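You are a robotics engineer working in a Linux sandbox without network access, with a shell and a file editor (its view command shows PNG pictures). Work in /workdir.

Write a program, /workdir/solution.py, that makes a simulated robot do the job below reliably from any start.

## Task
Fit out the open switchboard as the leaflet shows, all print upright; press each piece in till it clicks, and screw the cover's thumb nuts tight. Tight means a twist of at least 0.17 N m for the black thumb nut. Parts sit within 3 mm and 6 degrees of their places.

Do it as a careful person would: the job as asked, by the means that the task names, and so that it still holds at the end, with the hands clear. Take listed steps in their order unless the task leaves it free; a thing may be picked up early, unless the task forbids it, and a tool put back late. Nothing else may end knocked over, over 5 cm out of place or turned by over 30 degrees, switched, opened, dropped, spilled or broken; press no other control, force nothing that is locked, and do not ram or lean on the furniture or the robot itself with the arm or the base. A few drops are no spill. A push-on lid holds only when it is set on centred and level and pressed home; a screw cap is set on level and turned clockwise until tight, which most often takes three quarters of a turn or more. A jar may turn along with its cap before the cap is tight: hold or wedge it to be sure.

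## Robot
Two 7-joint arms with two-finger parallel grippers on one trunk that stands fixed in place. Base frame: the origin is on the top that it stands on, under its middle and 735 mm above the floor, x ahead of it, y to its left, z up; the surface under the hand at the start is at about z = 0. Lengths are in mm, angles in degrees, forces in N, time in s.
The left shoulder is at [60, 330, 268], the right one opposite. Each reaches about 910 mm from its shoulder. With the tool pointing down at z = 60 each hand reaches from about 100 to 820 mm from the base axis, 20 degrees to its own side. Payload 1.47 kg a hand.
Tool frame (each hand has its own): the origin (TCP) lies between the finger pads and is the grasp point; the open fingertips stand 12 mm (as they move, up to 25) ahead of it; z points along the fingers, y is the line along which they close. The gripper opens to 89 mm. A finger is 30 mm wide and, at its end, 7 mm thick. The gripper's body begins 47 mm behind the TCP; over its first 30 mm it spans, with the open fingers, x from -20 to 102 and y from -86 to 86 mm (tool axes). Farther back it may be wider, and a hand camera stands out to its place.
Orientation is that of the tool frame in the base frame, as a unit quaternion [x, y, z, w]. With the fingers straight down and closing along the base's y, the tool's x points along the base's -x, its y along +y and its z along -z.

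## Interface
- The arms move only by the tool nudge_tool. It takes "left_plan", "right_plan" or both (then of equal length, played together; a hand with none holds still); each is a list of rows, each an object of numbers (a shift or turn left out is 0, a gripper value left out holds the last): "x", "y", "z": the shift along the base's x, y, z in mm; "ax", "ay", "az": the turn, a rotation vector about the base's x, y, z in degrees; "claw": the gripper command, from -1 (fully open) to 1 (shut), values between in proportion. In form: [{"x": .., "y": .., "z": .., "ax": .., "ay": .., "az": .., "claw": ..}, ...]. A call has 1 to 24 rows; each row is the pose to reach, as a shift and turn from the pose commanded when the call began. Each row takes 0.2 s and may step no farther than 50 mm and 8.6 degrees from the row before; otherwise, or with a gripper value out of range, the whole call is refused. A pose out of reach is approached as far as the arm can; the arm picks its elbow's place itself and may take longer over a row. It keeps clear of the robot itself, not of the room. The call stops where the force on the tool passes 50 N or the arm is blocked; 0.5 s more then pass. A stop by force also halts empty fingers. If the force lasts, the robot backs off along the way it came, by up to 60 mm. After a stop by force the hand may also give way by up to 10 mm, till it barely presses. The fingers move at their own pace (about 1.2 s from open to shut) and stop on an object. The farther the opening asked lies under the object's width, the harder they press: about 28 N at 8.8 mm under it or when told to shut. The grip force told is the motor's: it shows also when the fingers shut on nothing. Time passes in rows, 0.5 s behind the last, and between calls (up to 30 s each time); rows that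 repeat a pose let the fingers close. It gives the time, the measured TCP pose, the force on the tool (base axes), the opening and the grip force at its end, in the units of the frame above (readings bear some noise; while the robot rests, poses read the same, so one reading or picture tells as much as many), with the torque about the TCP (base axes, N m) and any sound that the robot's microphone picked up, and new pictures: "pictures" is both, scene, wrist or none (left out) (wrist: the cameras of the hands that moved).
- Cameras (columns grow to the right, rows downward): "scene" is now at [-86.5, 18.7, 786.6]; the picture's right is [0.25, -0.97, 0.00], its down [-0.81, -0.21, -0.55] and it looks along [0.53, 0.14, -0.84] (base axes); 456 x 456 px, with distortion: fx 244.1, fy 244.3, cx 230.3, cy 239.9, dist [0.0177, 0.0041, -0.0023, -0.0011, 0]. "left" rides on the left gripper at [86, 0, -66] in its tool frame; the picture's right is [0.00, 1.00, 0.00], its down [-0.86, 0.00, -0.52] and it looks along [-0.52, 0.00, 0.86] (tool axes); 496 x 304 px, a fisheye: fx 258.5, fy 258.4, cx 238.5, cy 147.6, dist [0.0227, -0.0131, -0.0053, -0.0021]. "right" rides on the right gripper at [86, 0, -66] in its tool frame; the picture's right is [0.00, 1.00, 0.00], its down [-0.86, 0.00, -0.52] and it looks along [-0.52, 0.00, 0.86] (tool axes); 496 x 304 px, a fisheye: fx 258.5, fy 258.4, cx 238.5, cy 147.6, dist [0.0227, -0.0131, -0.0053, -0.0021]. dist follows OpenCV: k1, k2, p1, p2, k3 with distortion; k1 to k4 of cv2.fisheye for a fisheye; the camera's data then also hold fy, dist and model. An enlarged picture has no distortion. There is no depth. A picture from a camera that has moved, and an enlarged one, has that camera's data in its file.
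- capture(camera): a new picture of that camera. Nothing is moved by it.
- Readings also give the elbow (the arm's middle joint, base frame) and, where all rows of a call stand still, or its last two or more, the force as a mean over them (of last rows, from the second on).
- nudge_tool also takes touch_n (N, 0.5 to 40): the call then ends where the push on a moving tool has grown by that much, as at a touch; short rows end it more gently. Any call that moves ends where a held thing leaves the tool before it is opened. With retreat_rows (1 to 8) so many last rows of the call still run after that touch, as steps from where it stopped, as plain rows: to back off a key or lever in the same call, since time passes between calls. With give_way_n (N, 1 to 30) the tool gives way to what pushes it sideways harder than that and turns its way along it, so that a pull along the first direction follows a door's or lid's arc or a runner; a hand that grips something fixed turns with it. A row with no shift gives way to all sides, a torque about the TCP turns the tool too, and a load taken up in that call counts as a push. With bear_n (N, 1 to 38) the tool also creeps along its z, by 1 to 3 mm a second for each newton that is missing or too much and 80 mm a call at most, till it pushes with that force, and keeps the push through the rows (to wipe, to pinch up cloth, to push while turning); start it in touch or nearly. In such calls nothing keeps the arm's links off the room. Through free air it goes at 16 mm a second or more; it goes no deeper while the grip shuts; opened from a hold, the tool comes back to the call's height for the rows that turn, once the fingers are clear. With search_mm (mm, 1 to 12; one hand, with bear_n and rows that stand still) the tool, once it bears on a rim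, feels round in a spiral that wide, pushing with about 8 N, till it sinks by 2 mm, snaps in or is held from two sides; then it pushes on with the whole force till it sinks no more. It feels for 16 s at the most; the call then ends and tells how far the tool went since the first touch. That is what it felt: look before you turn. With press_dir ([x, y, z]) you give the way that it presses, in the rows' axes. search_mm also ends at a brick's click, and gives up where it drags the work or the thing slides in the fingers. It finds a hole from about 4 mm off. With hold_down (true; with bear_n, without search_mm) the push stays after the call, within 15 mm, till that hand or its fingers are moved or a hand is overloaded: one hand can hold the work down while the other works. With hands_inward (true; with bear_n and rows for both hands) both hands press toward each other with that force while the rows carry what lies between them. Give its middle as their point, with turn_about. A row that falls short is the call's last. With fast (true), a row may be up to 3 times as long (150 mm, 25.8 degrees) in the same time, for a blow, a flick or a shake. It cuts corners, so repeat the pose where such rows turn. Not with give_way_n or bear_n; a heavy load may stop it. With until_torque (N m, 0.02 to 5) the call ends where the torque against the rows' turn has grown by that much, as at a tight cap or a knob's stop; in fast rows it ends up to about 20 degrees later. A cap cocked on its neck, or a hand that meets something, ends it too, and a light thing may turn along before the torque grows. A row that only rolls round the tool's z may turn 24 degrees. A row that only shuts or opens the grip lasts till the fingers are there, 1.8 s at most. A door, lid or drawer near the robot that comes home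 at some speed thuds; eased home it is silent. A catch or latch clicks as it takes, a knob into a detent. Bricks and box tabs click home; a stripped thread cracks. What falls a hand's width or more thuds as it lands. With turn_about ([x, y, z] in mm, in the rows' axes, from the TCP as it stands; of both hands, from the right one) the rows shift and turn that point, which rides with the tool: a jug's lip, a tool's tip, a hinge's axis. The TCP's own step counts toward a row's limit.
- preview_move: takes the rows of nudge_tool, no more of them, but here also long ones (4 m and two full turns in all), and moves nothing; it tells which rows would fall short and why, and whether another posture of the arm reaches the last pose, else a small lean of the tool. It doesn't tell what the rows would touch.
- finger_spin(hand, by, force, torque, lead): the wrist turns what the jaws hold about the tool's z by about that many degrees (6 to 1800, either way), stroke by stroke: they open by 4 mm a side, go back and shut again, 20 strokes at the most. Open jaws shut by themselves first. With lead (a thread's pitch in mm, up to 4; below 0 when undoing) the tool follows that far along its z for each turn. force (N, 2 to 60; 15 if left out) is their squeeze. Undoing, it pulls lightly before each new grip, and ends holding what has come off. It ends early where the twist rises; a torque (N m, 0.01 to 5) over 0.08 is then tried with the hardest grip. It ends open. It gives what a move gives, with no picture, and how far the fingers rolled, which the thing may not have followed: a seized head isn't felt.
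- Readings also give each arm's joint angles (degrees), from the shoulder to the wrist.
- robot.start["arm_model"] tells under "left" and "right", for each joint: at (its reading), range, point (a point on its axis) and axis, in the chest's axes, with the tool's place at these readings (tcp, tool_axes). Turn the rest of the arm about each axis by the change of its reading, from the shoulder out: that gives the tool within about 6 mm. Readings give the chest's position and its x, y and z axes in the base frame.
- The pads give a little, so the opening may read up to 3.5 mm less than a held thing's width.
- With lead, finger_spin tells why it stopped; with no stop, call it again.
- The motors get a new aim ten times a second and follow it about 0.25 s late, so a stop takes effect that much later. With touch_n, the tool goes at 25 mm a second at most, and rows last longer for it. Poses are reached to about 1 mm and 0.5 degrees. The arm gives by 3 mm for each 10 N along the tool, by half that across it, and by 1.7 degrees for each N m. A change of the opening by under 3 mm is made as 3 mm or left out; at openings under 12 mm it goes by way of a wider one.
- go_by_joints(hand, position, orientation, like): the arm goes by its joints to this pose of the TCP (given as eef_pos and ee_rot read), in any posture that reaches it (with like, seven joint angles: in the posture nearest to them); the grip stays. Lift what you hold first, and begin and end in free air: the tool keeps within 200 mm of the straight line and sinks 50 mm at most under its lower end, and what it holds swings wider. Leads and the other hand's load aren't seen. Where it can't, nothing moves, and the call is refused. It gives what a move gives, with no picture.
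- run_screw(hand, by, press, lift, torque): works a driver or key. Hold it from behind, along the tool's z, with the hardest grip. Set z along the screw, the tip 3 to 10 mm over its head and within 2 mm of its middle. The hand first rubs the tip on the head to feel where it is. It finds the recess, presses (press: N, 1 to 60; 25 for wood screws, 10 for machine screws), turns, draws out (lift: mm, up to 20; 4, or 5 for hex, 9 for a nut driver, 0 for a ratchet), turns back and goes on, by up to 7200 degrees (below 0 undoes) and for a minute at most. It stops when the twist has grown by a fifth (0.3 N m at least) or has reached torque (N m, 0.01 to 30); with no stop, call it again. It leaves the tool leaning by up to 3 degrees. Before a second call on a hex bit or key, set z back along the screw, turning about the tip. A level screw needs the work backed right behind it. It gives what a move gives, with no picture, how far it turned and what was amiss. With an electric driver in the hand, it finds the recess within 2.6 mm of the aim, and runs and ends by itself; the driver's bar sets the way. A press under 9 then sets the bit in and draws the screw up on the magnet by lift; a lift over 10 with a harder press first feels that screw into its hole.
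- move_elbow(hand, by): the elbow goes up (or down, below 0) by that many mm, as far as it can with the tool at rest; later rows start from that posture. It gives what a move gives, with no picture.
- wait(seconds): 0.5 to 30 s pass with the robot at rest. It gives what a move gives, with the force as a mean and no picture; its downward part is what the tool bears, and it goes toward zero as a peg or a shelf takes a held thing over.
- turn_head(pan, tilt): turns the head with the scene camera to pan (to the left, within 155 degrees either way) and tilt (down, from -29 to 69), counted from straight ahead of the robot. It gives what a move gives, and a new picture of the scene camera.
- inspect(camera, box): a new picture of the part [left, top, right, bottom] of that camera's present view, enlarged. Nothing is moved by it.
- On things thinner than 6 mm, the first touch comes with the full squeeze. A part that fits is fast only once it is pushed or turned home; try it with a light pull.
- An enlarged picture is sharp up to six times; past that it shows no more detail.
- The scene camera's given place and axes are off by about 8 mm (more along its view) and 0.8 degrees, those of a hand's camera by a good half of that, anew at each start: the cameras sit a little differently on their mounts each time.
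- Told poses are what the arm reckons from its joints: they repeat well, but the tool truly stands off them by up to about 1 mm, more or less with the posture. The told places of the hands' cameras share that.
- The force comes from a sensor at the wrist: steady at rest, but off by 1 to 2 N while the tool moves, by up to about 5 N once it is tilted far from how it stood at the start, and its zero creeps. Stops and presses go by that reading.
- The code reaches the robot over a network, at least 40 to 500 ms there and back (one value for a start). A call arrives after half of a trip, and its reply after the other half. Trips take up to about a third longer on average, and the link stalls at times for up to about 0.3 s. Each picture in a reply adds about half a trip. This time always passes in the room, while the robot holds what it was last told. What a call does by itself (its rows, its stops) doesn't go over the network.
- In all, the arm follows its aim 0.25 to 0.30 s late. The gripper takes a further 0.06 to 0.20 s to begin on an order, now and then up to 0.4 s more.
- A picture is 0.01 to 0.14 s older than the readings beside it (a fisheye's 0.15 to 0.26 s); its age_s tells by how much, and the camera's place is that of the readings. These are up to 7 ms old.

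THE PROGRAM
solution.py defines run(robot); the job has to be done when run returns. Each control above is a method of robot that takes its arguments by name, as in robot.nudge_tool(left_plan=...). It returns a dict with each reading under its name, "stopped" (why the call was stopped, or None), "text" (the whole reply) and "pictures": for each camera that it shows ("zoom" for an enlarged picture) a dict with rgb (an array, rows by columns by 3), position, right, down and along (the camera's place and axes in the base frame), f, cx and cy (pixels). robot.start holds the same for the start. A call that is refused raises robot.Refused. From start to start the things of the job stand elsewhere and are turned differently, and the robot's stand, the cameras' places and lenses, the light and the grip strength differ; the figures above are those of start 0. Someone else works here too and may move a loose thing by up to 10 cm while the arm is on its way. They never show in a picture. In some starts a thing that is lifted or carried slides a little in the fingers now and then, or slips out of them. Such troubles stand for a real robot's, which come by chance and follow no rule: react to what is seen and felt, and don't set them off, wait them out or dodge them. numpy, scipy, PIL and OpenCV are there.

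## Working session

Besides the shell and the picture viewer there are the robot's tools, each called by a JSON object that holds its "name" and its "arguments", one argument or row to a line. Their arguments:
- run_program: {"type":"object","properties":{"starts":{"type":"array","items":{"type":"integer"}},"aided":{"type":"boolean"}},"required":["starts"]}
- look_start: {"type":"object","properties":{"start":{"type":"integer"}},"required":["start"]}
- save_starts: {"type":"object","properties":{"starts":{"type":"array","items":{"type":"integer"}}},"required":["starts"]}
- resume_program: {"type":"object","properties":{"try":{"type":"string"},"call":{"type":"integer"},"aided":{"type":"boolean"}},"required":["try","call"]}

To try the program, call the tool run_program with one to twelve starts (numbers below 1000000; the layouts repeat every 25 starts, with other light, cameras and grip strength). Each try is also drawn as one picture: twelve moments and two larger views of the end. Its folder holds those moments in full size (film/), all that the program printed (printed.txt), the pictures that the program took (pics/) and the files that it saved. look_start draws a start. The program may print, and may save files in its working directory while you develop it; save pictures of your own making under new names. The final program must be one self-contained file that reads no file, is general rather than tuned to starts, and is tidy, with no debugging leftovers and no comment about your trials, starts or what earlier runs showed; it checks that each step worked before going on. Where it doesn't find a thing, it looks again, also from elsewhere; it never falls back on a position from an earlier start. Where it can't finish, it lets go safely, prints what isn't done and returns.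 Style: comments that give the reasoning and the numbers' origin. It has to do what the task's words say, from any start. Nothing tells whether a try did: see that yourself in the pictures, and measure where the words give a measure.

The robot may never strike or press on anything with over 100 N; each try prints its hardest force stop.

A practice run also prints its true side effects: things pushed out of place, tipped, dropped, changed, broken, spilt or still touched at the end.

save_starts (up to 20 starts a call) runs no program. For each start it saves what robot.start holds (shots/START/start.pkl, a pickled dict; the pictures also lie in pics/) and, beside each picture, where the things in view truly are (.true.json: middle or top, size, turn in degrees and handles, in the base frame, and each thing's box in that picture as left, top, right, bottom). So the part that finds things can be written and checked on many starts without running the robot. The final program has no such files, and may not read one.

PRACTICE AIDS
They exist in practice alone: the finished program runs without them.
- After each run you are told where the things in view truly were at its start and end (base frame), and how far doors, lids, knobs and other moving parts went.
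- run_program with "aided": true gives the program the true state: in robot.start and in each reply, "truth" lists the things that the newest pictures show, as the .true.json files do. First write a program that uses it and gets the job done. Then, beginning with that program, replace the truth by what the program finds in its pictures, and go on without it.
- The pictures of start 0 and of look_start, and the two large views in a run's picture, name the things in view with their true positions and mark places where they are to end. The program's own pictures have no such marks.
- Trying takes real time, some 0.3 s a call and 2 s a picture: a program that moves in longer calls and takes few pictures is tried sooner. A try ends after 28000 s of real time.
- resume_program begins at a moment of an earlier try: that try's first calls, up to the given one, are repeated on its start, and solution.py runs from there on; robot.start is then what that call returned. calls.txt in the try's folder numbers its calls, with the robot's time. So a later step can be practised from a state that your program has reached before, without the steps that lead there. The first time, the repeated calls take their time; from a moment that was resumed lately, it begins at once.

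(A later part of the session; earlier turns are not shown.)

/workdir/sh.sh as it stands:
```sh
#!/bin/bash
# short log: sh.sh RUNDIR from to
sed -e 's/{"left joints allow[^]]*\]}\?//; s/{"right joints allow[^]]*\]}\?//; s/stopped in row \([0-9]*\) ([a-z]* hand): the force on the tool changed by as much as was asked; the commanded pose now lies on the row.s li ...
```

{"name": "run_program", "arguments": {
  "starts": [1,3,4,6]
}}

```text
start 1: the program ran to its end; ended at 721 s after 186 calls; force stops 0; side effects: none; picture: runs/022_start1/film.png
truly, at the start (base frame, mm): grey front cover middle [758.0, 568.0, 11.0], turned 135.0 degrees; cable entry plate middle [694.0, 367.0, 17.0], turned -64.0 degrees; red main switch middle [377.0, -45.0, 18.0], turned -33.0 degrees; black leakage switch middle [334.0, 71.0, 18.0], turned 60.0 degrees; surge protector base middle [170.0, 117.0, 18.0], turned -117.0 degrees; orange surge cartridge middle [277.0, -10.0, 7.0], turned 85.0 degrees; orange surge cartridge middle [191.0, 284.0, 7.0], turned 67.0 degrees; green circuit breaker middle [450.0, 11.0, 38.0], turned 48.0 degrees; green circuit breaker middle [261.0, 229.0, 38.0], turned 37.0 degrees; blue circuit breaker middle [497.0, 166.0, 38.0], turned 48.0 degrees; yellow circuit breaker middle [375.0, 141.0, 38.0], turned 43.0 degrees; blue circuit breaker middle [437.0, 154.0, 38.0], turned 56.0 degrees; yellow circuit breaker middle [328.0, 241.0, 38.0], turned 26.0 degrees; blue neutral bar middle [699.0, 233.0, 5.0], turned 34.0 degrees; green earth bar middle [570.0, 173.0, 5.0], turned -75.0 degrees; black thumb nut middle [731.0, 401.0, 9.0], turned -169.0 degrees
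truly, at the end (base frame, mm): grey front cover middle [508.0, 368.0, 64.0], turned 45.0 degrees; cable entry plate middle [444.0, 432.0, 35.0], turned 46.0 degrees; red main switch middle [377.0, -45.0, 18.0], turned -33.0 degrees; black leakage switch middle [334.0, 71.0, 18.0], turned 60.0 degrees; surge protector base middle [170.0, 117.0, 18.0], turned -117.0 degrees; orange surge cartridge middle [277.0, -10.0, 7.0], turned 85.0 degrees; orange surge cartridge middle [191.0, 284.0, 7.0], turned 67.0 degrees; green circuit breaker middle [450.0, 11.0, 38.0], turned 48.0 degrees; green circuit breaker middle [261.0, 229.0, 38.0], turned 37.0 degrees; blue circuit breaker middle [497.0, 166.0, 38.0], turned 48.0 degrees; yellow circuit breaker middle [375.0, 141.0, 38.0], turned 43.0 degrees; blue circuit breaker middle [437.0, 154.0, 38.0], turned 56.0 degrees; yellow circuit breaker middle [328.0, 241.0, 38.0], turned 26.0 degrees; blue neutral bar middle [699.0, 233.0, 5.0], turned 34.0 degrees; green earth bar middle [570.0, 173.0, 5.0], turned -75.0 degrees; black thumb nut middle [374.0, 296.0, 65.0], turned 32.0 degrees
e_ l {'bear_n': 1, 'give_way_n': 1} [597.5 456.7  84.7] [126.5   0.8  84.7] F [1.3, 1.1, 1.4] o 44.9 g 27.3  
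[184]   t719 nudge_ l {'open': 53.8} [597.2 456.7  84.6] [126.3   1.   84.6] F [1.2, -0.4, 1.0] o 53.5 g 0.0  
[185]   t721 nudge_ l  [593.2 454.2 155.1] [121.7   2.  155.1] F [0.5, 0.5, 1.0] o 54.1 g 0.1  
[186]    fit insert blank 0.81 shift [0.6 0.2 1. ] turn [-0.6 -0.7 -1.2]
                                                                                                                                                                                                                                                                                                                                                                                                                                                                                                                                                                                                                                                                                                                                                                                                                                                                                                                                                                                                                                                                                                                                                                                                                                                                                                                                                                                                                                                                                                                                                                                                                                                                                                                                                                                                                                                                                                                                                                                                                                                                                                                                                                                    
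fitted 6

start 3: the program ran to its end; ended at 726 s after 199 calls; force stops 0; side effects: none; picture: runs/022_start3/film.png
truly, at the start (base frame, mm): grey front cover middle [743.0, 614.0, 11.0], turned 138.0 degrees; cable entry plate middle [726.0, 403.0, 17.0], turned 175.0 degrees; red main switch middle [563.0, 148.0, 18.0], turned -17.0 degrees; black leakage switch middle [320.0, 58.0, 18.0], turned -123.0 degrees; surge protector base middle [151.0, 121.0, 18.0], turned -131.0 degrees; orange surge cartridge middle [317.0, -109.0, 7.0], turned -118.0 degrees; orange surge cartridge middle [403.0, -12.0, 7.0], turned 97.0 degrees; green circuit breaker middle [429.0, 19.0, 38.0], turned 45.0 degrees; green circuit breaker middle [267.0, 225.0, 38.0], turned 46.0 degrees; blue circuit breaker middle [463.0, 60.0, 38.0], turned 35.0 degrees; yellow circuit breaker middle [513.0, 77.0, 38.0], turned 36.0 degrees; blue circuit breaker middle [428.0, 193.0, 38.0], turned 61.0 degrees; yellow circuit breaker middle [392.0, 147.0, 38.0], turned 24.0 degrees; blue neutral bar middle [635.0, 293.0, 5.0], turned 4.0 degrees; green earth bar middle [546.0, 243.0, 5.0], turned 34.0 degrees; black thumb nut middle [723.0, 233.0, 9.0], turned -101.0 degrees
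truly, at the end (base frame, mm): grey front cover middle [508.0, 368.0, 64.0], turned 45.0 degrees; cable entry plate middle [444.0, 432.0, 35.0], turned 45.0 degrees; red main switch middle [563.0, 148.0, 18.0], turned -17.0 degrees; black leakage switch middle [320.0, 58.0, 18.0], turned -123.0 degrees; surge protector base middle [151.0, 121.0, 18.0], turned -131.0 degrees; orange surge cartridge middle [317.0, -109.0, 7.0], turned -118.0 degrees; orange surge cartridge middle [403.0, -12.0, 7.0], turned 97.0 degrees; green circuit breaker middle [429.0, 19.0, 38.0], turned 45.0 degrees; green circuit breaker middle [267.0, 225.0, 38.0], turned 46.0 degrees; blue circuit breaker middle [463.0, 60.0, 38.0], turned 35.0 degrees; yellow circuit breaker middle [513.0, 77.0, 38.0], turned 36.0 degrees; blue circuit breaker middle [428.0, 193.0, 38.0], turned 61.0 degrees; yellow circuit breaker middle [392.0, 147.0, 38.0], turned 24.0 degrees; blue neutral bar middle [635.0, 293.0, 5.0], turned 4.0 degrees; green earth bar middle [546.0, 243.0, 5.0], turned 34.0 degrees; black thumb nut middle [374.0, 296.0, 65.0], turned 161.0 degrees
_ l {'bear_n': 1, 'give_way_n': 1} [597.6 459.5  85.4] [127.    1.4  85.4] F [0.9, 0.1, 1.4] o 44.9 g 27.3  
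[197]   t724 nudge_ l {'open': 53.8} [597.3 458.4  85.2] [126.1   0.8  85.2] F [1.0, -2.1, 0.6] o 53.6 g 0.0  
[198]   t725 nudge_ l  [596.4 460.7 155.8] [127.    3.1 155.8] F [0.0, -0.1, 0.9] o 54.0 g 0.1  
[199]    fit insert blank 0.80 shift [1.7 1.2 0.3] turn [-0.  -0.8 -0.5]
                                                                                                                                                                                                                                                                                                                                                                                                                                                                                                                                                                                                                                                                                                                                                                                                                                                                                                                                                                                                                                                                                                                                                                                                                                                                                                                                                                                                                                                                                                                                                                                                                                                                                                                                                                                                                                                                                                                                                                                                                                                                                                                                                                                    
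fitted 6

start 4: the program ran to its end; ended at 747 s after 215 calls; force stops 0; side effects: none; picture: runs/022_start4/film.png
truly, at the start (base frame, mm): grey front cover middle [738.0, 613.0, 11.0], turned 132.0 degrees; cable entry plate middle [739.0, 375.0, 17.0], turned -149.0 degrees; red main switch middle [292.0, 113.0, 38.0], turned 58.0 degrees; black leakage switch middle [330.0, 13.0, 18.0], turned -44.0 degrees; surge protector base middle [202.0, 331.0, 18.0], turned 165.0 degrees; orange surge cartridge middle [410.0, -50.0, 7.0], turned 58.0 degrees; orange surge cartridge middle [510.0, 172.0, 7.0], turned 67.0 degrees; green circuit breaker middle [419.0, 32.0, 38.0], turned 48.0 degrees; green circuit breaker middle [315.0, 197.0, 38.0], turned 53.0 degrees; blue circuit breaker middle [496.0, 77.0, 38.0], turned 82.0 degrees; yellow circuit breaker middle [380.0, 125.0, 38.0], turned 45.0 degrees; blue circuit breaker middle [431.0, 147.0, 38.0], turned 59.0 degrees; yellow circuit breaker middle [323.0, 374.0, 38.0], turned 59.0 degrees; blue neutral bar middle [615.0, 152.0, 5.0], turned -136.0 degrees; green earth bar middle [671.0, 253.0, 5.0], turned 59.0 degrees; black thumb nut middle [514.0, 585.0, 9.0], turned 176.0 degrees
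truly, at the end (base frame, mm): grey front cover middle [508.0, 367.0, 64.0], turned 45.0 degrees; cable entry plate middle [444.0, 432.0, 35.0], turned 45.0 degrees; red main switch middle [292.0, 113.0, 38.0], turned 58.0 degrees; black leakage switch middle [330.0, 13.0, 18.0], turned -44.0 degrees; surge protector base middle [202.0, 331.0, 18.0], turned 165.0 degrees; orange surge cartridge middle [410.0, -50.0, 7.0], turned 58.0 degrees; orange surge cartridge middle [510.0, 172.0, 7.0], turned 67.0 degrees; green circuit breaker middle [419.0, 32.0, 38.0], turned 48.0 degrees; green circuit breaker middle [315.0, 197.0, 38.0], turned 53.0 degrees; blue circuit breaker middle [496.0, 77.0, 38.0], turned 82.0 degrees; yellow circuit breaker middle [380.0, 125.0, 38.0], turned 45.0 degrees; blue circuit breaker middle [431.0, 147.0, 38.0], turned 59.0 degrees; yellow circuit breaker middle [323.0, 374.0, 38.0], turned 59.0 degrees; blue neutral bar middle [615.0, 152.0, 5.0], turned -136.0 degrees; green earth bar middle [671.0, 253.0, 5.0], turned 59.0 degrees; black thumb nut middle [374.0, 296.0, 65.0], turned 78.0 degrees
 {'bear_n': 1, 'give_way_n': 1} [598.8 458.2  85. ] [126.2   0.4  85. ] F [2.0, -1.5, 0.4] o 44.6 g 27.0  
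[213]   t745 nudge_ l {'open': 53.8} [598.5 458.1  84.1] [125.9   0.5  84.1] F [0.8, -1.6, -1.0] o 53.6 g 0.1  
[214]   t746 nudge_ l  [598.4 460.3 154.3] [127.4   2.1 154.3] F [-0.1, 0.4, -0.2] o 54.0 g 0.1  
[215]    fit insert blank 0.81 shift [1.4 0.6 1.1] turn [-0.6 -1.8 -1. ]
                                                                                                                                                                                                                                                                                                                                                                                                                                                                                                                                                                                                                                                                                                                                                                                                                                                                                                                                                                                                                                                                                                                                                                                                                                                                                                                                                                                                                                                                                                                                                                                                                                                                                                                                                                                                                                                                                                                                                                                                                                                                                                                                                                                    
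fitted 6

start 6: the program ran to its end; ended at 772 s after 227 calls; force stops 0; side effects: none; picture: runs/022_start6/film.png
truly, at the start (base frame, mm): grey front cover middle [758.0, 610.0, 11.0], turned 134.0 degrees; cable entry plate middle [666.0, 266.0, 17.0], turned -113.0 degrees; red main switch middle [359.0, -80.0, 18.0], turned -12.0 degrees; black leakage switch middle [136.0, 163.0, 18.0], turned -45.0 degrees; surge protector base middle [266.0, 111.0, 18.0], turned 26.0 degrees; orange surge cartridge middle [633.0, 190.0, 7.0], turned -138.0 degrees; orange surge cartridge middle [296.0, -1.0, 7.0], turned 22.0 degrees; green circuit breaker middle [429.0, 15.0, 38.0], turned 44.0 degrees; green circuit breaker middle [264.0, 251.0, 38.0], turned 39.0 degrees; blue circuit breaker middle [495.0, 60.0, 38.0], turned 56.0 degrees; yellow circuit breaker middle [403.0, 106.0, 38.0], turned 30.0 degrees; blue circuit breaker middle [413.0, 168.0, 38.0], turned 40.0 degrees; yellow circuit breaker middle [306.0, 335.0, 38.0], turned 28.0 degrees; blue neutral bar middle [570.0, 140.0, 11.0], turned 81.0 degrees; green earth bar middle [566.0, 222.0, 5.0], turned 67.0 degrees; black thumb nut middle [711.0, 418.0, 9.0], turned -126.0 degrees
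truly, at the end (base frame, mm): grey front cover middle [508.0, 367.0, 64.0], turned 45.0 degrees; cable entry plate middle [444.0, 432.0, 35.0], turned 44.0 degrees; red main switch middle [359.0, -80.0, 18.0], turned -12.0 degrees; black leakage switch middle [136.0, 163.0, 18.0], turned -45.0 degrees; surge protector base middle [266.0, 111.0, 18.0], turned 26.0 degrees; orange surge cartridge middle [633.0, 190.0, 7.0], turned -138.0 degrees; orange surge cartridge middle [296.0, -1.0, 7.0], turned 22.0 degrees; green circuit breaker middle [429.0, 15.0, 38.0], turned 44.0 degrees; green circuit breaker middle [264.0, 251.0, 38.0], turned 39.0 degrees; blue circuit breaker middle [495.0, 60.0, 38.0], turned 56.0 degrees; yellow circuit breaker middle [403.0, 106.0, 38.0], turned 30.0 degrees; blue circuit breaker middle [413.0, 168.0, 38.0], turned 40.0 degrees; yellow circuit breaker middle [306.0, 335.0, 38.0], turned 28.0 degrees; blue neutral bar middle [570.0, 140.0, 11.0], turned 81.0 degrees; green earth bar middle [566.0, 222.0, 5.0], turned 67.0 degrees; black thumb nut middle [581.0, 503.0, 65.0], turned 98.0 degrees
 {'bear_n': 1, 'give_way_n': 1} [597.8 455.1  85.4] [125.7  -0.5  85.4] F [3.1, 0.4, 0.3] o 44.8 g 27.0  
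[225]   t770 nudge_ l {'open': 53.8} [596.6 454.9  85.3] [124.7   0.2  85.3] F [0.4, -0.1, 0.1] o 54.0 g 0.1  
[226]   t772 nudge_ l  [596.8 456.4 155.1] [125.9   1.1 155.1] F [0.1, -0.4, 0.0] o 54.0 g 0.1  
[227]    fit insert blank 0.82 shift [ 2.1 -0.6  0.3] turn [-1.  -1.4 -0.5]
                                                                                                                                                                                                                                                                                                                                                                                                                                                                                                                                                                                                                                                                                                                                                                                                                                                                                                                                                                                                                                                                                                                                                                                                                                                                                                                                                                                                                                                                                                                                                                                                                                                                                                                                                                                                                                                                                                                                                                                                                                                                                                                                                                                    
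fitted 6
```

```bash
cd /workdir && ./sh.sh runs/022_start1 40 400 330 | grep -v "miss\|go_by\|search " | awk '/PICK nut/{p=1} p' | cut -c1-330 | head -120
```

```text
[76] PICK nut left [730.2 400.2   8.5] score 2.00 merit 1.00 w 25 o 39 z [ -0.   0. -10.]
[78]   t175 nudge_ l {'open': 39.0} [730.2 399.9 133.8] [ 180.3 -133.2  133.8] F [0.0, 0.0, 0.1] o 38.3 g 0.1  
[80]   t180 nudge_ l {'touch_n': 8} [730.5 399.7  32.9] [ 180.4 -133.5   32.9] F [0.1, 0.0, 0.0] o 38.3 g 0.0  
[81]   t182 nudge_ l {'open': 0.0} [730.5 399.7  33.1] [ 180.4 -133.5   33.1] F [0.2, 0.1, 0.5] o 24.8 g 28.0  
[82]   t183 nudge_ l  [730.4 399.8 132.3] [ 180.4 -133.4  132.3] F [0.0, 0.0, -0.6] o 24.8 g 27.7  
[82] INSERT nut real 322 cpu 25
      sight 0.63 1.09 0.78 1.21 [-1.6 -0.4  2.4] [-0.3 -0.2 -0. ]
[84]    sight nut 0.77 col 0.93 tool on piece [ 1.5  0.4 -2.4] [0.3 0.2 0. ]
[84]    fit aim box 0.61 shift [-0.3  0.4  0.8] turn [-0.  -0.  -0.2]
[85]   t189 nudge_ l {'touch_n': 8} [370.9 296.5 105.4] [-147.1   47.4  105.4] F [0.1, 0.1, 0.0] o 24.8 g 27.8  
      sight 0.8 1.26 0.81 1.27 [-0.1  0.1  0.2] [ 0.1 -0.7 -0. ]
[86]    sight nut 0.74 col 0.93 tool on piece [ 1.5  0.4 -2.4] [0.3 0.2 0. ]
[86]    fit aim box 0.65 shift [-0.4 -0.2  0.4] turn [-0. -0.  0.]
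[87]   t191 nudge_ l {'touch_n': 8} [371.6 294.8 105.4] [-147.8   45.7  105.4] F [0.2, -0.2, -0.2] o 24.8 g 27.5  
[88]   t192 nudge_ l {'touch_n': 5} [372.4 296.   98.3] [-146.4   46.    98.3] F [1.4, 0.5, 0.0] o 24.8 g 27.6 stopped in row 1 (left hand): TOUCH 
[89]   t194 nudge_ l {'bear_n': 3, 'give_way_n': 2} [371.2 295.2  97.8] [-147.8   46.2   97.8] F [-0.3, 0.4, 3.0] o 24.8 g 27.6  
[90]   t256 finger l {'by': 1080, 'force': 20, 'torque': 0.25, 'lead': 1} [373.1 296.8  94.3] [-145.3   46.    94.3] F [0.2, -0.1, 0.2] o 38.0 g 0.1  {'fingers rolled': 930.0, 'strokes': 6}
time_s: 255.9
left_eef_pos: [373.1, 296.8, 94.3]
left_ee_rot: [-0.127, 0.992, -0.01, 0.008]
left_ft_force: [0.2, -0.1, 0.2]
left_mean force: [0.3, 0.01, 0.23]
left_moment: [0.0, 0.03, 0.0]
left_openin ... _force: [0.0, 0.2, -0.5]
right_mean force: [0.05, 0.19, -0.5]
right_moment: [-0.04, -0.01, 0.0]
right_opening: 88.8
right_grasp_force: 0.1
right_joint angles: [0.7, -37.9, -0.4, 129.9, -0.3, 85.1, -37.5]
right_elbow: [-77.8, -332.3, 532.1]
chest position: [-0.1, 0.0, 268.1]
chest axes: [[1.0, 0.0, 0.0], [0.0, 1.0, 0.0], [0.0, 0.0, 1.0]]
head pan, tilt: [15.7, 58.1]
fingers rolled: 930.0
strokes: 6
[91]   t319 finger l {'by': 1080, 'force': 20, 'torque': 0.25, 'lead': 1} [373.2 296.7  92.3] [-145.3   45.9   92.3] F [0.5, 0.1, 0.4] o 38.0 g 0.0  {'fingers rolled': 940.0, 'strokes': 6}
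time_s: 319.4
left_eef_pos: [373.2, 296.7, 92.3]
left_ee_rot: [0.224, 0.974, -0.012, 0.007]
left_ft_force: [0.5, 0.1, 0.4]
left_mean force: [0.41, 0.16, 0.3]
left_moment: [-0.02, 0.05, -0.01]
left_ope ... _force: [0.1, 0.2, -0.4]
right_mean force: [0.11, 0.22, -0.36]
right_moment: [-0.04, 0.01, 0.0]
right_opening: 88.8
right_grasp_force: 0.0
right_joint angles: [0.7, -37.9, -0.4, 129.9, -0.3, 85.1, -37.5]
right_elbow: [-77.8, -332.3, 532.1]
chest position: [-0.1, 0.0, 268.1]
chest axes: [[1.0, 0.0, 0.0], [0.0, 1.0, 0.0], [0.0, 0.0, 1.0]]
head pan, tilt: [15.7, 58.1]
fingers rolled: 940.0
strokes: 6
[92]   t356 finger l {'by': 1080, 'force': 20, 'torque': 0.25, 'lead': 1} [373.6 296.8  91.7] [-144.9   45.7   91.7] F [0.4, 0.1, 0.3] o 37.3 g 0.0 the twist at the wrist rose to the torque asked for {'fingers rolled': 314.0, 'strokes': 4}
time_s: 356.5
left_eef_pos: [373.6, 296.8, 91.7]
left_ee_rot: [-0.387, 0.922, -0.01, -0.001]
left_ft_force: [0.4, 0.1, 0.3]
left_mean force: [0.46, 0.0, 0.4]
left_moment: [-0.01, 0.06, 0.0]
left_openi ... 8]
right_moment: [-0.04, 0.0, 0.0]
right_opening: 88.8
right_grasp_force: 0.0
right_joint angles: [0.7, -37.9, -0.4, 129.9, -0.3, 85.1, -37.5]
right_elbow: [-77.8, -332.3, 532.1]
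chest position: [-0.1, 0.0, 268.1]
chest axes: [[1.0, 0.0, 0.0], [0.0, 1.0, 0.0], [0.0, 0.0, 1.0]]
head pan, tilt: [15.7, 58.1]
fingers rolled: 314.0
strokes: 4
stopped: the twist at the wrist rose to the torque asked for
[93]   t358 nudge_ l {'open': 34.0} [373.6 296.8  91.7] [-144.9   45.7   91.7] F [0.4, 0.0, 0.4] o 34.3 g 0.1  
[94]   t359 nudge_ l  [372.9 298.6 161.5] [-144.2   47.5  161.5] F [0.4, -0.3, 0.3] o 34.3 g 0.1  
[95]    fit insert nut 0.80 shift [ 0.7 -0.4 -1. ] turn [ 0.1 -0.9  0. ]
[95] PICK nut left [697.  439.4   8.5] score 1.99 merit 1.00 w 25 o 39 z [ -0.   0. -10.]
[97]   t365 nudge_ l {'open': 39.0} [696.9 439.6 133.8] [184.8 -81.5 133.8] F [0.4, 0.0, 0.4] o 39.3 g 0.1  
[98]    check blank 0.56 col 0.79 [ 0.9 -0.6 -0. ] [ 0.   0.  -4.1]
[99]   t370 nudge_ l {'touch_n': 8} [697.3 440.2  33.4] [185.5 -81.4  33.4] F [0.6, -0.1, 0.6] o 39.3 g 0.2  
[100]   t372 nudge_ l {'open': 0.0} [697.3 440.2  33.4] [185.5 -81.4  33.4] F [0.5, 0.3, 0.5] o 24.8 g 27.9  
[101]   t374 nudge_ l  [697.4 440.  133.7] [185.4 -81.6 133.7] F [0.5, 0.1, 0.1] o 24.8 g 28.0  
[101] INSERT nut real 584 cpu 26
      sight 0.19 0.61 0.8 1.23 [ 0.1 -0.1  2.1] [-0.2  0.2 -0. ]
[103]    sight nut 0.80 col 0.92 tool on piece [ 0.   0.2 -2.1] [ 0.2 -0.2  0. ]
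[103]    fit aim box 0.65 shift [-1.3  1.6  0.4] turn [ 0.  -0.  -0.4]
[104]   t382 nudge_ l {'touch_n': 8} [578.4 502.2 105.1] [145.1  46.5 105.1] F [0.3, 0.1, 0.2] o 24.8 g 27.8  
      sight 0.77 1.23 0.78 1.24 [0.1 0.3 0.3] [ 0.1 -0.1  0. ]
[105]    sight nut 0.71 col 0.90 tool on piece [ 0.   0.2 -2.1] [ 0.2 -0.2  0. ]
[105]    fit aim box 0.64 shift [-0.1 -0.5  0.1] turn [-0.  -0.   0.2]
[106]   t383 nudge_ l {'touch_n': 8} [578.4 502.2 105. ] [145.1  46.5 105. ] F [0.3, 0.3, 0.3] o 24.8 g 27.8  
[107]   t385 nudge_ l {'touch_n': 5} [579.6 502.3  96.2] [146.   45.7  96.2] F [3.4, 1.1, 0.6] o 24.8 g 28.0 stopped in row 1 (left hand): TOUCH 
[108]   t386 nudge_ l {'bear_n': 3, 'give_way_n': 2} [579.6 502.2  96.2] [146.   45.6  96.2] F [3.1, 0.9, 2.3] o 24.8 g 27.5  
[109]   t448 finger l {'by': 1080, 'force': 20, 'torque': 0.25, 'lead': 1} [579.4 502.4  93.5] [146.   45.9  93.5] F [0.5, 0.1, 0.5] o 37.6 g 0.0  {'fingers rolled': 910.0, 'strokes': 6}
time_s: 448.3
left_eef_pos: [579.4, 502.4, 93.5]
left_ee_rot: [-0.298, 0.954, -0.007, 0.009]
left_ft_force: [0.5, 0.1, 0.5]
left_mean force: [0.49, 0.27, 0.6]
left_moment: [-0.02, 0.07, 0.0]
left_open ... _force: [0.1, 0.4, -0.6]
right_mean force: [0.01, 0.32, -0.53]
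right_moment: [-0.06, 0.0, 0.01]
right_opening: 88.8
right_grasp_force: 0.2
right_joint angles: [0.7, -37.9, -0.4, 129.9, -0.3, 85.1, -37.5]
right_elbow: [-77.8, -332.3, 532.1]
chest position: [-0.1, 0.0, 268.1]
chest axes: [[1.0, 0.0, 0.0], [0.0, 1.0, 0.0], [0.0, 0.0, 1.0]]
head pan, tilt: [15.7, 58.1]
fingers rolled: 910.0
strokes: 6
[110]   t511 finger l {'by': 1080, 'force': 20, 'torque': 0.25, 'lead': 1} [579.6 502.7  93.1] [146.3  46.   93.1] F [0.6, 0.3, 0.4] o 37.3 g 0.0  {'fingers rolled': 930.0, 'strokes': 6}
time_s: 510.8
left_eef_pos: [579.6, 502.7, 93.1]
left_ee_rot: [-0.036, 0.999, -0.008, 0.006]
left_ft_force: [0.6, 0.3, 0.4]
left_mean force: [0.68, 0.03, 0.36]
left_moment: [-0.05, 0.08, 0.01]
left_op ... _force: [0.0, 0.4, -0.5]
```

```bash
cd /workdir && for s in 1 3 4 6; do echo == $s; grep -h "TROUBLE\|      sight\|PICK\|PUTDOWN\|heard" runs/022_start$s/printed.txt | sed 's/nudge_ l.*heard/ heard/' | cut -c1-110 | tr -s ' ' | tr '\n' '|' | cut -c1-3500; echo; done
```

```text
== 1
[39] PICK entry plate left [693.6 365.5 17.1] score 2.00 merit 1.00 w 10 o 24 z [ 0. 0. -10.]| sight 0.82 1.26 0.87 1.28 [ 1.8 0.1 -0.5] [-0.8 -1.3 0. ]| sight 0.83 1.26 0.88 1.29 [ 2. 0.3 -0.2] [-0.9 -1. -0. ]|[57] PICK cover left [758.1 566.4 11. ] score 1.80 merit 0.80 w 8 o 22 z [ 0. -0. -10.]| sight 0.82 1.2 0.83 1.2 [1.4 0.9 0.9] [ 0.3 -0.5 -0.2]| sight 0.73 1.18 0.78 1.21 [ 1.6 -0.4 0.7] [-0.1 -0.3 -0.1]| sight 0.77 1.2 0.79 1.22 [ 1.2 -0.3 0.8] [ 0. -0.5 0. ]|[76] PICK nut left [730.2 400.2 8.5] score 2.00 merit 1.00 w 25 o 39 z [ -0. 0. -10.]| sight 0.63 1.09 0.78 1.21 [-1.6 -0.4 2.4] [-0.3 -0.2 -0. ]| sight 0.8 1.26 0.81 1.27 [-0.1 0.1 0.2] [ 0.1 -0.7 -0. ]|[95] PICK nut left [697. 439.4 8.5] score 1.99 merit 1.00 w 25 o 39 z [ -0. 0. -10.]| sight 0.19 0.61 0.8 1.23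 [ 0.1 -0.1 2.1] [-0.2 0.2 -0. ]| sight 0.77 1.23 0.78 1.24 [0.1 0.3 0.3] [ 0.1 -0.1 0. ]|[116] PICK blank right [95. 53.1 8.5] score 1.43 merit 0.43 w 23.0 o 37.0 z [-3.7 -0. -9.3]| sight 0.69 1.09 0.73 1.13 [-0.5 0.5 -1.2] [-0.2 0.7 -0.4]| sight 0.47 0.87 0.84 1.26 [ 0.7 -0.4 0.4] [-0.1 -2.5 -0.1]| sight 0.81 1.25 0.83 1.27 [-0.8 0.4 0.9] [ 0.1 0.3 -0.1]|[139] t604 heard': 'snap'}|[145] PICK blank left [643.3 287.5 8.5] score 2.00 merit 1.00 w 23.0 o 37.0 z [ 0. -0. -10.]|[152] PUTDOWN| sight 0.64 1.08 0.67 1.11 [-0.3 0.9 -0. ] [ 0.7 0.9 -1.3]|[157] PICK blank right [492.3 71.6 8.5] score 2.00 merit 1.00 w 23.0 o 37.0 z [ -0. 0. -10.]| sight 0.66 1.09 0.72 1.16 [-0.5 -0.4 -0.1] [0.3 0.3 0.3]| sight 0.24 0.63 0.83 1.25 [1.3 0.2 2.5] [-0.1 -2.2 -0.1]| sight 0.57 0.99 0.65 1.06 [ 1.7 -0.1 -0.1] [-0.1 6.2 -0. ]|[182] t715 heard': 'snap'}|

== 3
[39] PICK entry plate left [725. 404.5 17.1] score 2.00 merit 1.00 w 10 o 24 z [ -0. 0. -10.]| sight 0.85 1.29 0.9 1.33 [-0.9 -0.1 -1.2] [-0.1 -1.2 0.2]| sight 0.82 1.27 0.86 1.29 [-1.2 -0. -0.8] [ 0.1 -1. 0.1]|[57] PICK cover left [742.6 615. 11. ] score 1.80 merit 0.80 w 8 o 22 z [ -0. 0. -10.]| sight 0.83 1.15 0.84 1.15 [ 0.6 -0.7 -0.2] [-0.1 0.1 0.2]| sight 0.43 0.81 0.8 1.19 [-0.5 0.6 1.4] [-0.8 0.4 0.2]| sight 0.69 1.06 0.84 1.21 [ 1.8 -0.3 -1.3] [ 0.4 -0.6 -0.2]|[77] PICK nut left [722.3 234.1 8.5] score 2.00 merit 1.00 w 25 o 39 z [ -0. 0. -10.]| sight 0.6 1.06 0.85 1.29 [-0.6 0. 1.8] [-0.1 -0.6 -0. ]| sight 0.83 1.29 0.83 1.29 [-0.6 0.3 0.3] [ 0.1 -0.8 0. ]|[96] PICK nut left [665.4 476.2 8.5] score 0.54 merit 0.30 w 25.0 o 32.0 z [ 0. -0. -10.]|[102] PUTDOWN| sight 0.76 1.21 0.79 1.23 [-1.2 -0.2 1.1] [-0.1 -0.4 -0. ]|[107] PICK nut left [323.4 -24.4 8.5] score 2.00 merit 1.00 w 25 o 39 z [ 0. 0. -10.]| sight 0.62 1.04 0.83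 1.26 [-0.5 0. 1.9] [-0. 0.5 0. ]| sight 0.8 1.26 0.84 1.29 [-0.6 -0.3 0.2] [-0.1 0.1 0. ]|[128] PICK blank right [247.5 117.8 8.5] score 2.00 merit 1.00 w 23.0 o 37.0 z [ -0. 0. -10.]| sight 0.76 1.17 0.76 1.17 [-0.3 -0.5 0.4] [-0. 0.3 -0. ]| sight 0.65 1.07 0.84 1.25 [-0.9 0.1 1.5] [ 0.1 -1.7 0. ]| sight 0.85 1.28 0.86 1.29 [-0.3 -0.2 0.3] [-0.1 -0.1 -0.2]|[153] t619 heard': 'snap'}|[159] PICK blank left [659. 212.5 8.5] score 2.00 merit 1.00 w 23.0 o 37.0 z [ 0. -0. -10.]|[166] PUTDOWN| sight 0.64 1.08 0.72 1.18 [-0.7 1.2 0.1] [ 0.1 -0.4 -0.1]|[171] PICK blank right [252.5 120.1 8.5] score 2.00 merit 1.00 w 23.0 o 37.0 z [ -0. 0. -10.]| sight 0.74 1.16 0.75 1.16 [-0.4 -0.5 0.2] [ 0.1 0.5 -0.2]| sight 0.64 1.07 0.85 1.27 [-1.6 -0.2 1.8] [-0.1 -1.8 -0. ]| sight 0.53 0.96 0.57 0.98 [ 1.9 0.4 -0.5] [0. 5.7 0.1]|[195] t720 heard': 'snap'}|

== 4
[39] PICK entry plate left [739.9 376.1 17.1] score 2.00 merit 1.00 w 10 o 24 z [ 0. -0. -10.]| sight 0.86 1.29 0.92 1.33 [-2.5 0.7 -0.1] [-0.2 -0.7 0. ]| sight 0.86 1.29 0.92 1.33 [-2.7 0.9 0.9] [-0. -0.8 0. ]|[52] TROUBLE At the entry plate the entry plate has met something on its way in|[53] TROUBLE At the entry plate the left hand stopped short: None| sight 0.85 1.27 0.9 1.31 [-3.2 0.9 0.4] [ 0.3 -2.2 0.2]| sight 0.86 1.3 0.9 1.32 [-2.6 0.6 -0.6] [ 0.1 -2.6 0.2]|[60] TROUBLE At the entry plate the entry plate has met something on its way in|[61] TROUBLE At the entry plate the left hand stopped short: None| sight 0.85 1.29 0.92 1.33 [-3.6 0.4 0.4] [ 0.2 -4. 0.1]| sight 0.88 1.31 0.92 1.33 [-3.2 0.5 -0.4] [ 0.4 -4.2 0.3]|[65] TROUBLE At the entry plate the entry plate sits badly in the fingers|[66] PUTDOWN| sight 0.86 1.3 0.91 1.32 [-3.3 0.1 -1.3] [ 0.2 -4.4 0.1]|[71] PICK entry plate left [300.2 -95.9 17.1] score 2.00 merit 1.00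 w 10 o 24 z [ 0. 0. -10.]| sight 0.88 1.32 0.91 1.34 [-0.7 0.1 -1. ] [ 0.6 -0.6 0.1]| sight 0.9 1.34 0.91 1.34 [-1. 0.4 0. ] [ 0.6 -0.4 0.1]|[89] PICK cover left [739. 613.9 11. ] score 1.80 merit 0.80 w 8 o 22 z [ 0. 0. -10.]| sight 0.85 1.3 0.87 1.32 [ 0.7 -0.5 -0.5] [0.2 0.1 0.1]| sight 0.3 0.73 0.83 1.21 [-1.4 0.2 10.1] [-0.2 -7. -0. ]| sight 0.8 1.27 0.81 1.27 [ 0.5 0.3 -0.3] [-0.1 0. 0.1]|[108] PICK nut left [514.3 586.2 8.5] score 2.00 merit 1.00 w 25 o 39 z [ 0. -0. -10.]| sight 0.64 1.1 0.75 1.19 [-1.3 0.3 1. ] [ 0.3 1. -0. ]| sight 0.74 1.2 0.75 1.21 [-0.1 -0.1 -0. ] [ 0. -0.2 -0. ]|[127] PICK nut left [609.4 268.2 8.5] score 2.00 merit 1.00 w 25 o 39 z [ -0. -0. -10.]| sight 0.69 1.12 0.83 1.26 [-2.3 0.5 1.3] [ 0.2 -0.7 -0. ]| sight 0.83 1.29 0.83 1.29 [-0.2 0.3 0.1] [ 0.1 -0.4 0. ]|[146] PICK blank right [211.5 164.3 8.5] score 2.00 merit 1.00 w 23.0 o 37.0 z [ -0. 0. -10.]| sight 0.45 0.86 0.77 1.19 [-1.2 -0.4 0.2] [-0.1 -0. 0.2]| sight 0.61 1.04 0.82 1.24 [-2.5 0.7 1.8] [ 0.1 -1.7 0.2]| sight 0.79 1.24 0.84 1.28 [ 0.2 -0.3 -1.1] [-0.6 -0.3 -0.2]|[170] t658 heard': 'snap'}|[176] PICK blank left [839.3 384.8 8.5] score 1.43 merit 0.43 w 23.0 o 37.0 z [ 3. 2.2 -9.3]|[182] PUTDOWN| sight 0.7 1.0 0.72 1.02 [ 0.8 -0.3 0.1] [-0.3 0.4 1.2]|[187] PICK blank right [301.1 -95.5 8.5] score 2.00 merit 1.00 w 23.0 o 37.0 z [ -0. -0. -10.]| sight 0.58 1.01 0.8 1.24 [-1. -0.5 -0.1] [-0.4 0.1 -0. ]| sight 0.59 1.02 0.85 1.26 [-2.5 0.7 1.2] [-0. -2.4 -0. ]| sight 0.59 1.04 0.69 1.09 [-3. 0.5 -1.9] [-0.1 -6.6 0.5]|[211] t742 heard': 'snap'}|

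== 6
[39] PICK entry plate left [665.4 264.4 17.1] score 2.00 merit 1.00 w 10 o 24 z [ 0. -0. -10.]| sight 0.87 1.31 0.9 1.34 [1.1 0.5 0.4] [-0.7 -0.4 -0.4]| sight 0.87 1.32 0.9 1.34 [0.9 0.7 0.1] [-0.8 -0.6 -0.3]|[57] PICK cover left [757.9 608.9 11. ] score 1.80 merit 0.80 w 8 o 22 z [ -0. 0. -10.]| sight 0.84 1.27 0.83 1.26 [1.4 0.6 0.3] [ 0.1 -0.3 -0.3]| sight 0.75 1.21 0.78 1.22 [ 1.9 -0.5 -0. ] [-0.1 -0. -0.2]| sight 0.79 1.25 0.81 1.26 [ 1.7 -0. 0.2] [-0.3 -0.1 -0.1]|[76] PICK nut left [677.3 356.6 8.5] score 2.00 merit 1.00 w 25 o 39 z [ -0. -0. -10.]| sight 0.43 0.88 0.84 1.29 [-0.2 0.1 1.6] [ 0. -0.3 0. ]| sight 0.83 1.29 0.85 1.3 [ 0.1 -0. -0.4] [ 0.1 -0.1 0. ]|[95] PICK nut left [710.5 417.1 8.5] score 2.00 merit 1.00 w 25 o 39 z [ -0. 0. -10.]| sight 0.28 0.69 0.85 1.29 [ 0.3 -0.1 1.7] [ 0.1 -0.4 0. ]| sight 0.83 1.29 0.84 1.3 [-0.1 0.2 0.1] [ 0.1 -0.6 0. ]|[114] PICK blank left [501.4 159.5 8.5] score 1.05 merit 0.05 w 44.8 o 58.8 z [ -0. 0. -10.]|[120] PUTDOWN| sight 0.61 1.06 0.78 1.24 [0.5 0.8 0.1] [0.3 3.5 0.2]|[125] PICK blank right [347.7 72.5 8.5] score 1.21 merit 0.34 w 23.0 o 37.0 z [-0. 3.7 -9.3]| sight 0.53 0.91 0.79 1.19 [ 0.6 -0.6 -0.8] [-0.4 -0.4 -0.9]| sight 0.52 0.93 0.86 1.28 [-0.6 -0.2 1.6] [-0.4 -2.7 0.2]| sight 0.82 1.25 0.84 1.27 [-0.1 0.2 -0.4] [ 0. -0.3 -0. ]|[148] t607 heard': 'snap'}|[152] PICK blank left [629.1 546.5 8.5] score 0.23 merit -0.02 w 23.0 o 30.0 z [-2.8 2.5 -9.3]|[158] PUTDOWN| sight 0.51 0.92 0.63 0.99 [ 4.1 -0.2 -0.8] [0. 4.2 0.2]|[164] PICK blank right [349.6 96.5 8.5] score 0.61 merit -0.09 w 23.0 o 30.0 z [-0. 6.7 -7.4]|[170] TROUBLE At the blank the fingers stopped at 0.0 mm on the blank|[183] PICK blank right [330.1 146. 8.5] score 2.00 merit 1.00 w 23.0 o 37.0 z [ -0. -0. -10.]| sight 0.7 1.14 0.74 1.18 [ 0.4 -0.5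 -0.7] [ 0.5 -0.2 0.2]| sight 0.47 0.89 0.83 1.25 [-0.4 0.1 1.8] [ 0. -2.4 0. ]| sight 0.57 1.02 0.75 1.1 [ 4.8 -0.1 -4.5] [ 0. 37.4 -0.2]|[203] TROUBLE At the blank the blank sits badly in the fingers|[204] PUTDOWN| sight 0.48 0.91 0.82 1.18 [-4.9 0.1 5.4] [ -0.1 -33.5 -0. ]|[209] PICK blank left [492.7 144.2 11.5] score 2.00 merit 1.00 w 44.8 o 58.8 z [ 0. 0. -10.]| sight 0.52 0.92 0.8 1.21 [-0.7 0.6 1.7] [ 0.1 -2.6 0. ]| sight 0.58 1.0 0.63 1.04 [ 1.4 -0.6 -0.1] [0.1 5.7 0.1]|[223] t767 heard': 'snap'}|
```

```bash
cd /workdir && ./sh.sh runs/022_start4 39 89 300 | grep -v "go_by\|search \|      sight\|   sight" | cut -c1-290 | head -90; grep -h "\] box " runs/022_start*/printed.txt
```

```text
[39] box [509.8 368.8   0. ] [ 0.  0. 45.] [(array([-0.5, -2.3, -4.4]), array([ 4. , -5.9,  6.7])), (array([-1.1,  0.7, -7.5]), array([-2. , -0.6, -1.2]))]
[39] PICK entry plate left [739.9 376.1  17.1] score 2.00 merit 1.00 w 10 o 24 z [  0.  -0. -10.]
[41]   t81 nudge_ l {'open': 24.0} [740.  376.5 134. ] [ 168.4 -157.2  134. ] F [0.3, 0.3, 0.0] o 23.8 g 0.1  
[43]   t86 nudge_ l {'touch_n': 8} [739.3 375.5  34.6] [ 167.2 -157.4   34.6] F [0.4, 0.0, -0.2] o 23.8 g 0.2  
[43]       miss [-0.1 -0.6  0. ] [ 0.2  0.2 -0.1]
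[44]   t88 nudge_ l {'open': 0.0} [739.2 375.5  35.4] [ 167.1 -157.3   35.4] F [0.4, 0.4, 0.1] o 10.1 g 28.0  
[45]   t89 nudge_ l  [738.5 375.4 133.9] [ 166.6 -156.9  133.9] F [0.3, 0.3, -0.2] o 10.1 g 28.4  
[45] INSERT entry plate real 160 cpu 20
[47]    fit aim box 0.66 shift [0.4 0.2 0.5] turn [-0.   0.   0.1]
[48]   t97 nudge_ l {'touch_n': 8} [446.1 433.4  92.2] [ 0.6 90.7 92.2] F [0.3, 0.4, -0.1] o 10.1 g 28.0  
[48]       miss [ 0.3 -0.4  0.6] [0.4 0.3 0. ]
[49]    fit aim box 0.67 shift [-0.4  0.6 -0.1] turn [-0. -0.  0.]
[50]   t98 nudge_ l {'touch_n': 8} [444.4 434.   90.7] [-0.2 92.3 90.7] F [0.2, 0.4, -0.4] o 10.1 g 28.3  
[50]       miss [-0.6  0.  -0.8] [-0.2 -0.2 -0. ]
[51]   t99 nudge_ l {'touch_n': 5} [445.1 434.2  88.4] [ 0.5 92.  88.4] F [0.5, 0.2, 0.8] o 10.1 g 27.8 stopped in row 1 (left hand): TOUCH 
[51]       miss [ 0.1  0.2 37.9] [-0.1 -0.3 -0. ]
[52]   t116 nudge_ l {'bear_n': 8, 'search_mm': 2} [445.9 433.   83. ] [ 0.2 90.6 83. ] F [-1.2, -2.8, 8.8] o 10.1 g 28.1  {'the left tool went since the first touch': [-0.1, -1.7, -5.1]}
[52] TROUBLE At the entry plate the entry plate has met something on its way in
[53]   t118 nudge_ l  [443.8 433.3 134. ] [ -1.1  92.3 134. ] F [0.5, 0.3, -0.4] o 10.1 g 27.7  
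[53] TROUBLE At the entry plate the left hand stopped short: None
[53] INSERT entry plate real 218 cpu 20
[55]    fit aim box 0.65 shift [0.8 0.6 1.1] turn [-0. -0.  0.]
[56]   t122 nudge_ l {'touch_n': 8} [445.4 434.7  92.4] [ 1.  92.1 92.4] F [0.6, 0.4, -0.2] o 10.1 g 27.4  
[56]       miss [-0.5  0.3  0.2] [-0.3 -0.2  0.1]
[57]    fit aim box 0.68 shift [-0.7 -0.1 -0.6] turn [-0.  -0.   0.1]
[58]   t123 nudge_ l {'touch_n': 8} [446.  433.7  91.4] [ 0.7 91.  91.4] F [0.6, 0.5, 0.3] o 10.1 g 27.8  
[58]       miss [ 0.7 -0.1 -0.2] [0.2 0.1 0. ]
[59]   t124 nudge_ l {'touch_n': 5} [445.2 433.5  86.8] [ 0.  91.4 86.8] F [0.1, 0.1, 0.8] o 10.1 g 27.9 stopped in row 1 (left hand): TOUCH 
[59]       miss [-0.1 -0.3 36.2] [0.2 0.  0. ]
[60]   t142 nudge_ l {'bear_n': 8, 'search_mm': 2} [448.5 432.1  83.7] [ 1.4 88.1 83.7] F [-0.1, 0.4, 9.5] o 10.1 g 27.9  {'the left tool went since the first touch': [1.7, -1.5, -2.6]}
[60] TROUBLE At the entry plate the entry plate has met something on its way in
[61]   t143 nudge_ l  [445.  430.9 131.4] [ -1.9  89.7 131.4] F [0.3, 0.4, -0.2] o 10.1 g 27.8  
[61] TROUBLE At the entry plate the left hand stopped short: None
[61] INSERT entry plate real 275 cpu 20
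[63]    fit aim box 0.67 shift [0.1 0.2 0.1] turn [-0.  0. -0.]
[64]   t147 nudge_ l {'touch_n': 8} [445.9 434.1  90.6] [ 1.  91.3 90.6] F [0.3, 0.1, 0.4] o 10.1 g 28.1  
[64]       miss [ 0.2  0.4 -0.6] [-0.3  0.2 -0. ]
[65] TROUBLE At the entry plate the entry plate sits badly in the fingers
[66]   t149 nudge_ l  [445.7 434.2 135. ] [  0.9  91.6 135. ] F [0.3, 0.3, 0.1] o 10.1 g 28.3  
[66] PUTDOWN
[69]   t156 nudge_ l {'touch_n': 4} [300.6 -95.9  37.1] [-476.3 -181.1   37.1] F [0.3, 0.8, 0.9] o 10.1 g 27.9 stopped in row 3 (left hand): TOUCH 
[69]       miss [0.2 0.1 5.5] [-0.2  0.3 -0.3]
[70]   t158 nudge_ l {'open': 19.0} [300.6 -95.9  37. ] [-476.3 -181.1   37. ] F [0.6, 0.4, -0.3] o 19.4 g 0.0  
[71]   t159 nudge_ l  [301.5 -95.  133.8] [-475.1 -181.1  133.8] F [0.3, 0.3, 0.0] o 19.1 g 0.0  
[71] PICK entry plate left [300.2 -95.9  17.1] score 2.00 merit 1.00 w 10 o 24 z [  0.   0. -10.]
[73]   t161 nudge_ l {'open': 24.0} [300.3 -95.6 134. ] [-476.3 -180.6  134. ] F [0.1, 0.5, 0.2] o 24.5 g 0.0  
[75]   t166 nudge_ l {'touch_n': 8} [301.5 -94.8  34.2] [-474.9 -180.9   34.2] F [0.2, 0.4, 0.2] o 24.5 g 0.1  
[75]       miss [ 0.2 -0.1 -0.4] [ 0.1 -0.1 -0.2]
[76]   t168 nudge_ l {'open': 0.0} [301.5 -94.8  34.4] [-474.9 -180.9   34.4] F [0.4, 0.3, 0.4] o 10.1 g 28.0  
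[77]   t169 nudge_ l  [300.9 -94.3 134.3] [-475.  -180.2  134.3] F [0.2, 0.9, -0.7] o 10.1 g 27.7  
[77] INSERT entry plate real 323 cpu 20
[79]    fit aim box 0.64 shift [-0.1 -0.   0.3] turn [-0.  0. -0.]
[80]   t175 nudge_ l {'touch_n': 8} [446.2 432.1  92. ] [-0.2 89.7 92. ] F [0.5, 0.3, -0.3] o 10.1 g 28.2  
[80]       miss [ 0.6 -1.2  1. ] [ 0.5 -0.2 -0.2]
[81]    fit aim box 0.66 shift [0.2 0.5 0.3] turn [-0.  -0.   0.1]
[82]   t176 nudge_ l {'touch_n': 8} [445.2 434.2  90.9] [ 0.5 91.9 90.9] F [0.4, 0.0, -0.3] o 10.1 g 28.2  
[82]       miss [-0.   0.6 -0.4] [-0.3  0.2  0.2]
[83]   t177 nudge_ l {'touch_n': 5} [445.2 434.   86.8] [ 0.4 91.8 86.8] F [0.2, -0.4, -0.4] o 10.1 g 27.6 stopped in row 1 (left hand): TOUCH 
[83]       miss [-0.   0.4 36.5] [-0.3  0.2  0.2]
[84]   t193 nudge_ l {'bear_n': 8, 'search_mm': 2} [445.7 433.4  52.3] [ 0.3 91.  52.3] F [-0.3, 0.3, 0.9] o 10.1 g 27.9 stopped in row 12 (left hand): it sank and bears again, or is held from two sides; the commanded pose is now the measured one {'the left tool went since the first touch'
[85]   t195 nudge_ l {'bear_n': 10, 'give_way_n': 2} [445.7 433.4  52.2] [ 0.3 91.  52.2] F [-0.3, -0.7, 9.9] o 10.1 g 28.0  
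[86]   t197 nudge_ l {'bear_n': 1, 'give_way_n': 1} [444.8 432.8  52.7] [-0.7 91.2 52.7] F [1.5, 0.1, 0.4] o 10.1 g 27.8  
[87]   t198 nudge_ l {'open': 19.0} [444.8 432.8  52.6] [-0.7 91.2 52.6] F [0.3, 0.2, -0.1] o 19.1 g 0.1  
[88]   t200 nudge_ l  [443.9 432.5 133.9] [ -1.6  91.6 133.9] F [0.4, 0.2, -0.2] o 19.1 g 0.1  
[89]    fit insert entry plate 0.78 shift [ 0.4  0.4 -1.3] turn [-0.7 -1.4  0.2]
[89] PICK cover left [739.  613.9  11. ] score 1.80 merit 0.80 w 8 o 22 z [  0.   0. -10.]
[39] box [508.5 366.8   0. ] [ 0.   0.  44.9] [(array([-1.8,  1.6,  1.3]), array([-0.1, -2.6,  1.6])), (array([ 2.6, -3.1,  0.6]), array([ 7.3, -3.4, -2.6]))]
[39] box [508.7 368.7   0. ] [ 0.  0. 45.] [(array([2.2, 3.4, 3.2]), array([-1.3,  1.1,  5.6])), (array([ 2.4, -3.4,  2.6]), array([4.3, 2.1, 0.7]))]
[39] box [509.8 368.8   0. ] [ 0.  0. 45.] [(array([-0.5, -2.3, -4.4]), array([ 4. , -5.9,  6.7])), (array([-1.1,  0.7, -7.5]), array([-2. , -0.6, -1.2]))]
[39] box [508.5 366.6   0. ] [ 0.  0. 45.] [(array([-4.6, -4.9,  3.8]), array([  0.3,   2.2, -11.3])), (array([ 1.3,  0.1, -3.8]), array([-4.7, -1.7, -1.3]))]
```

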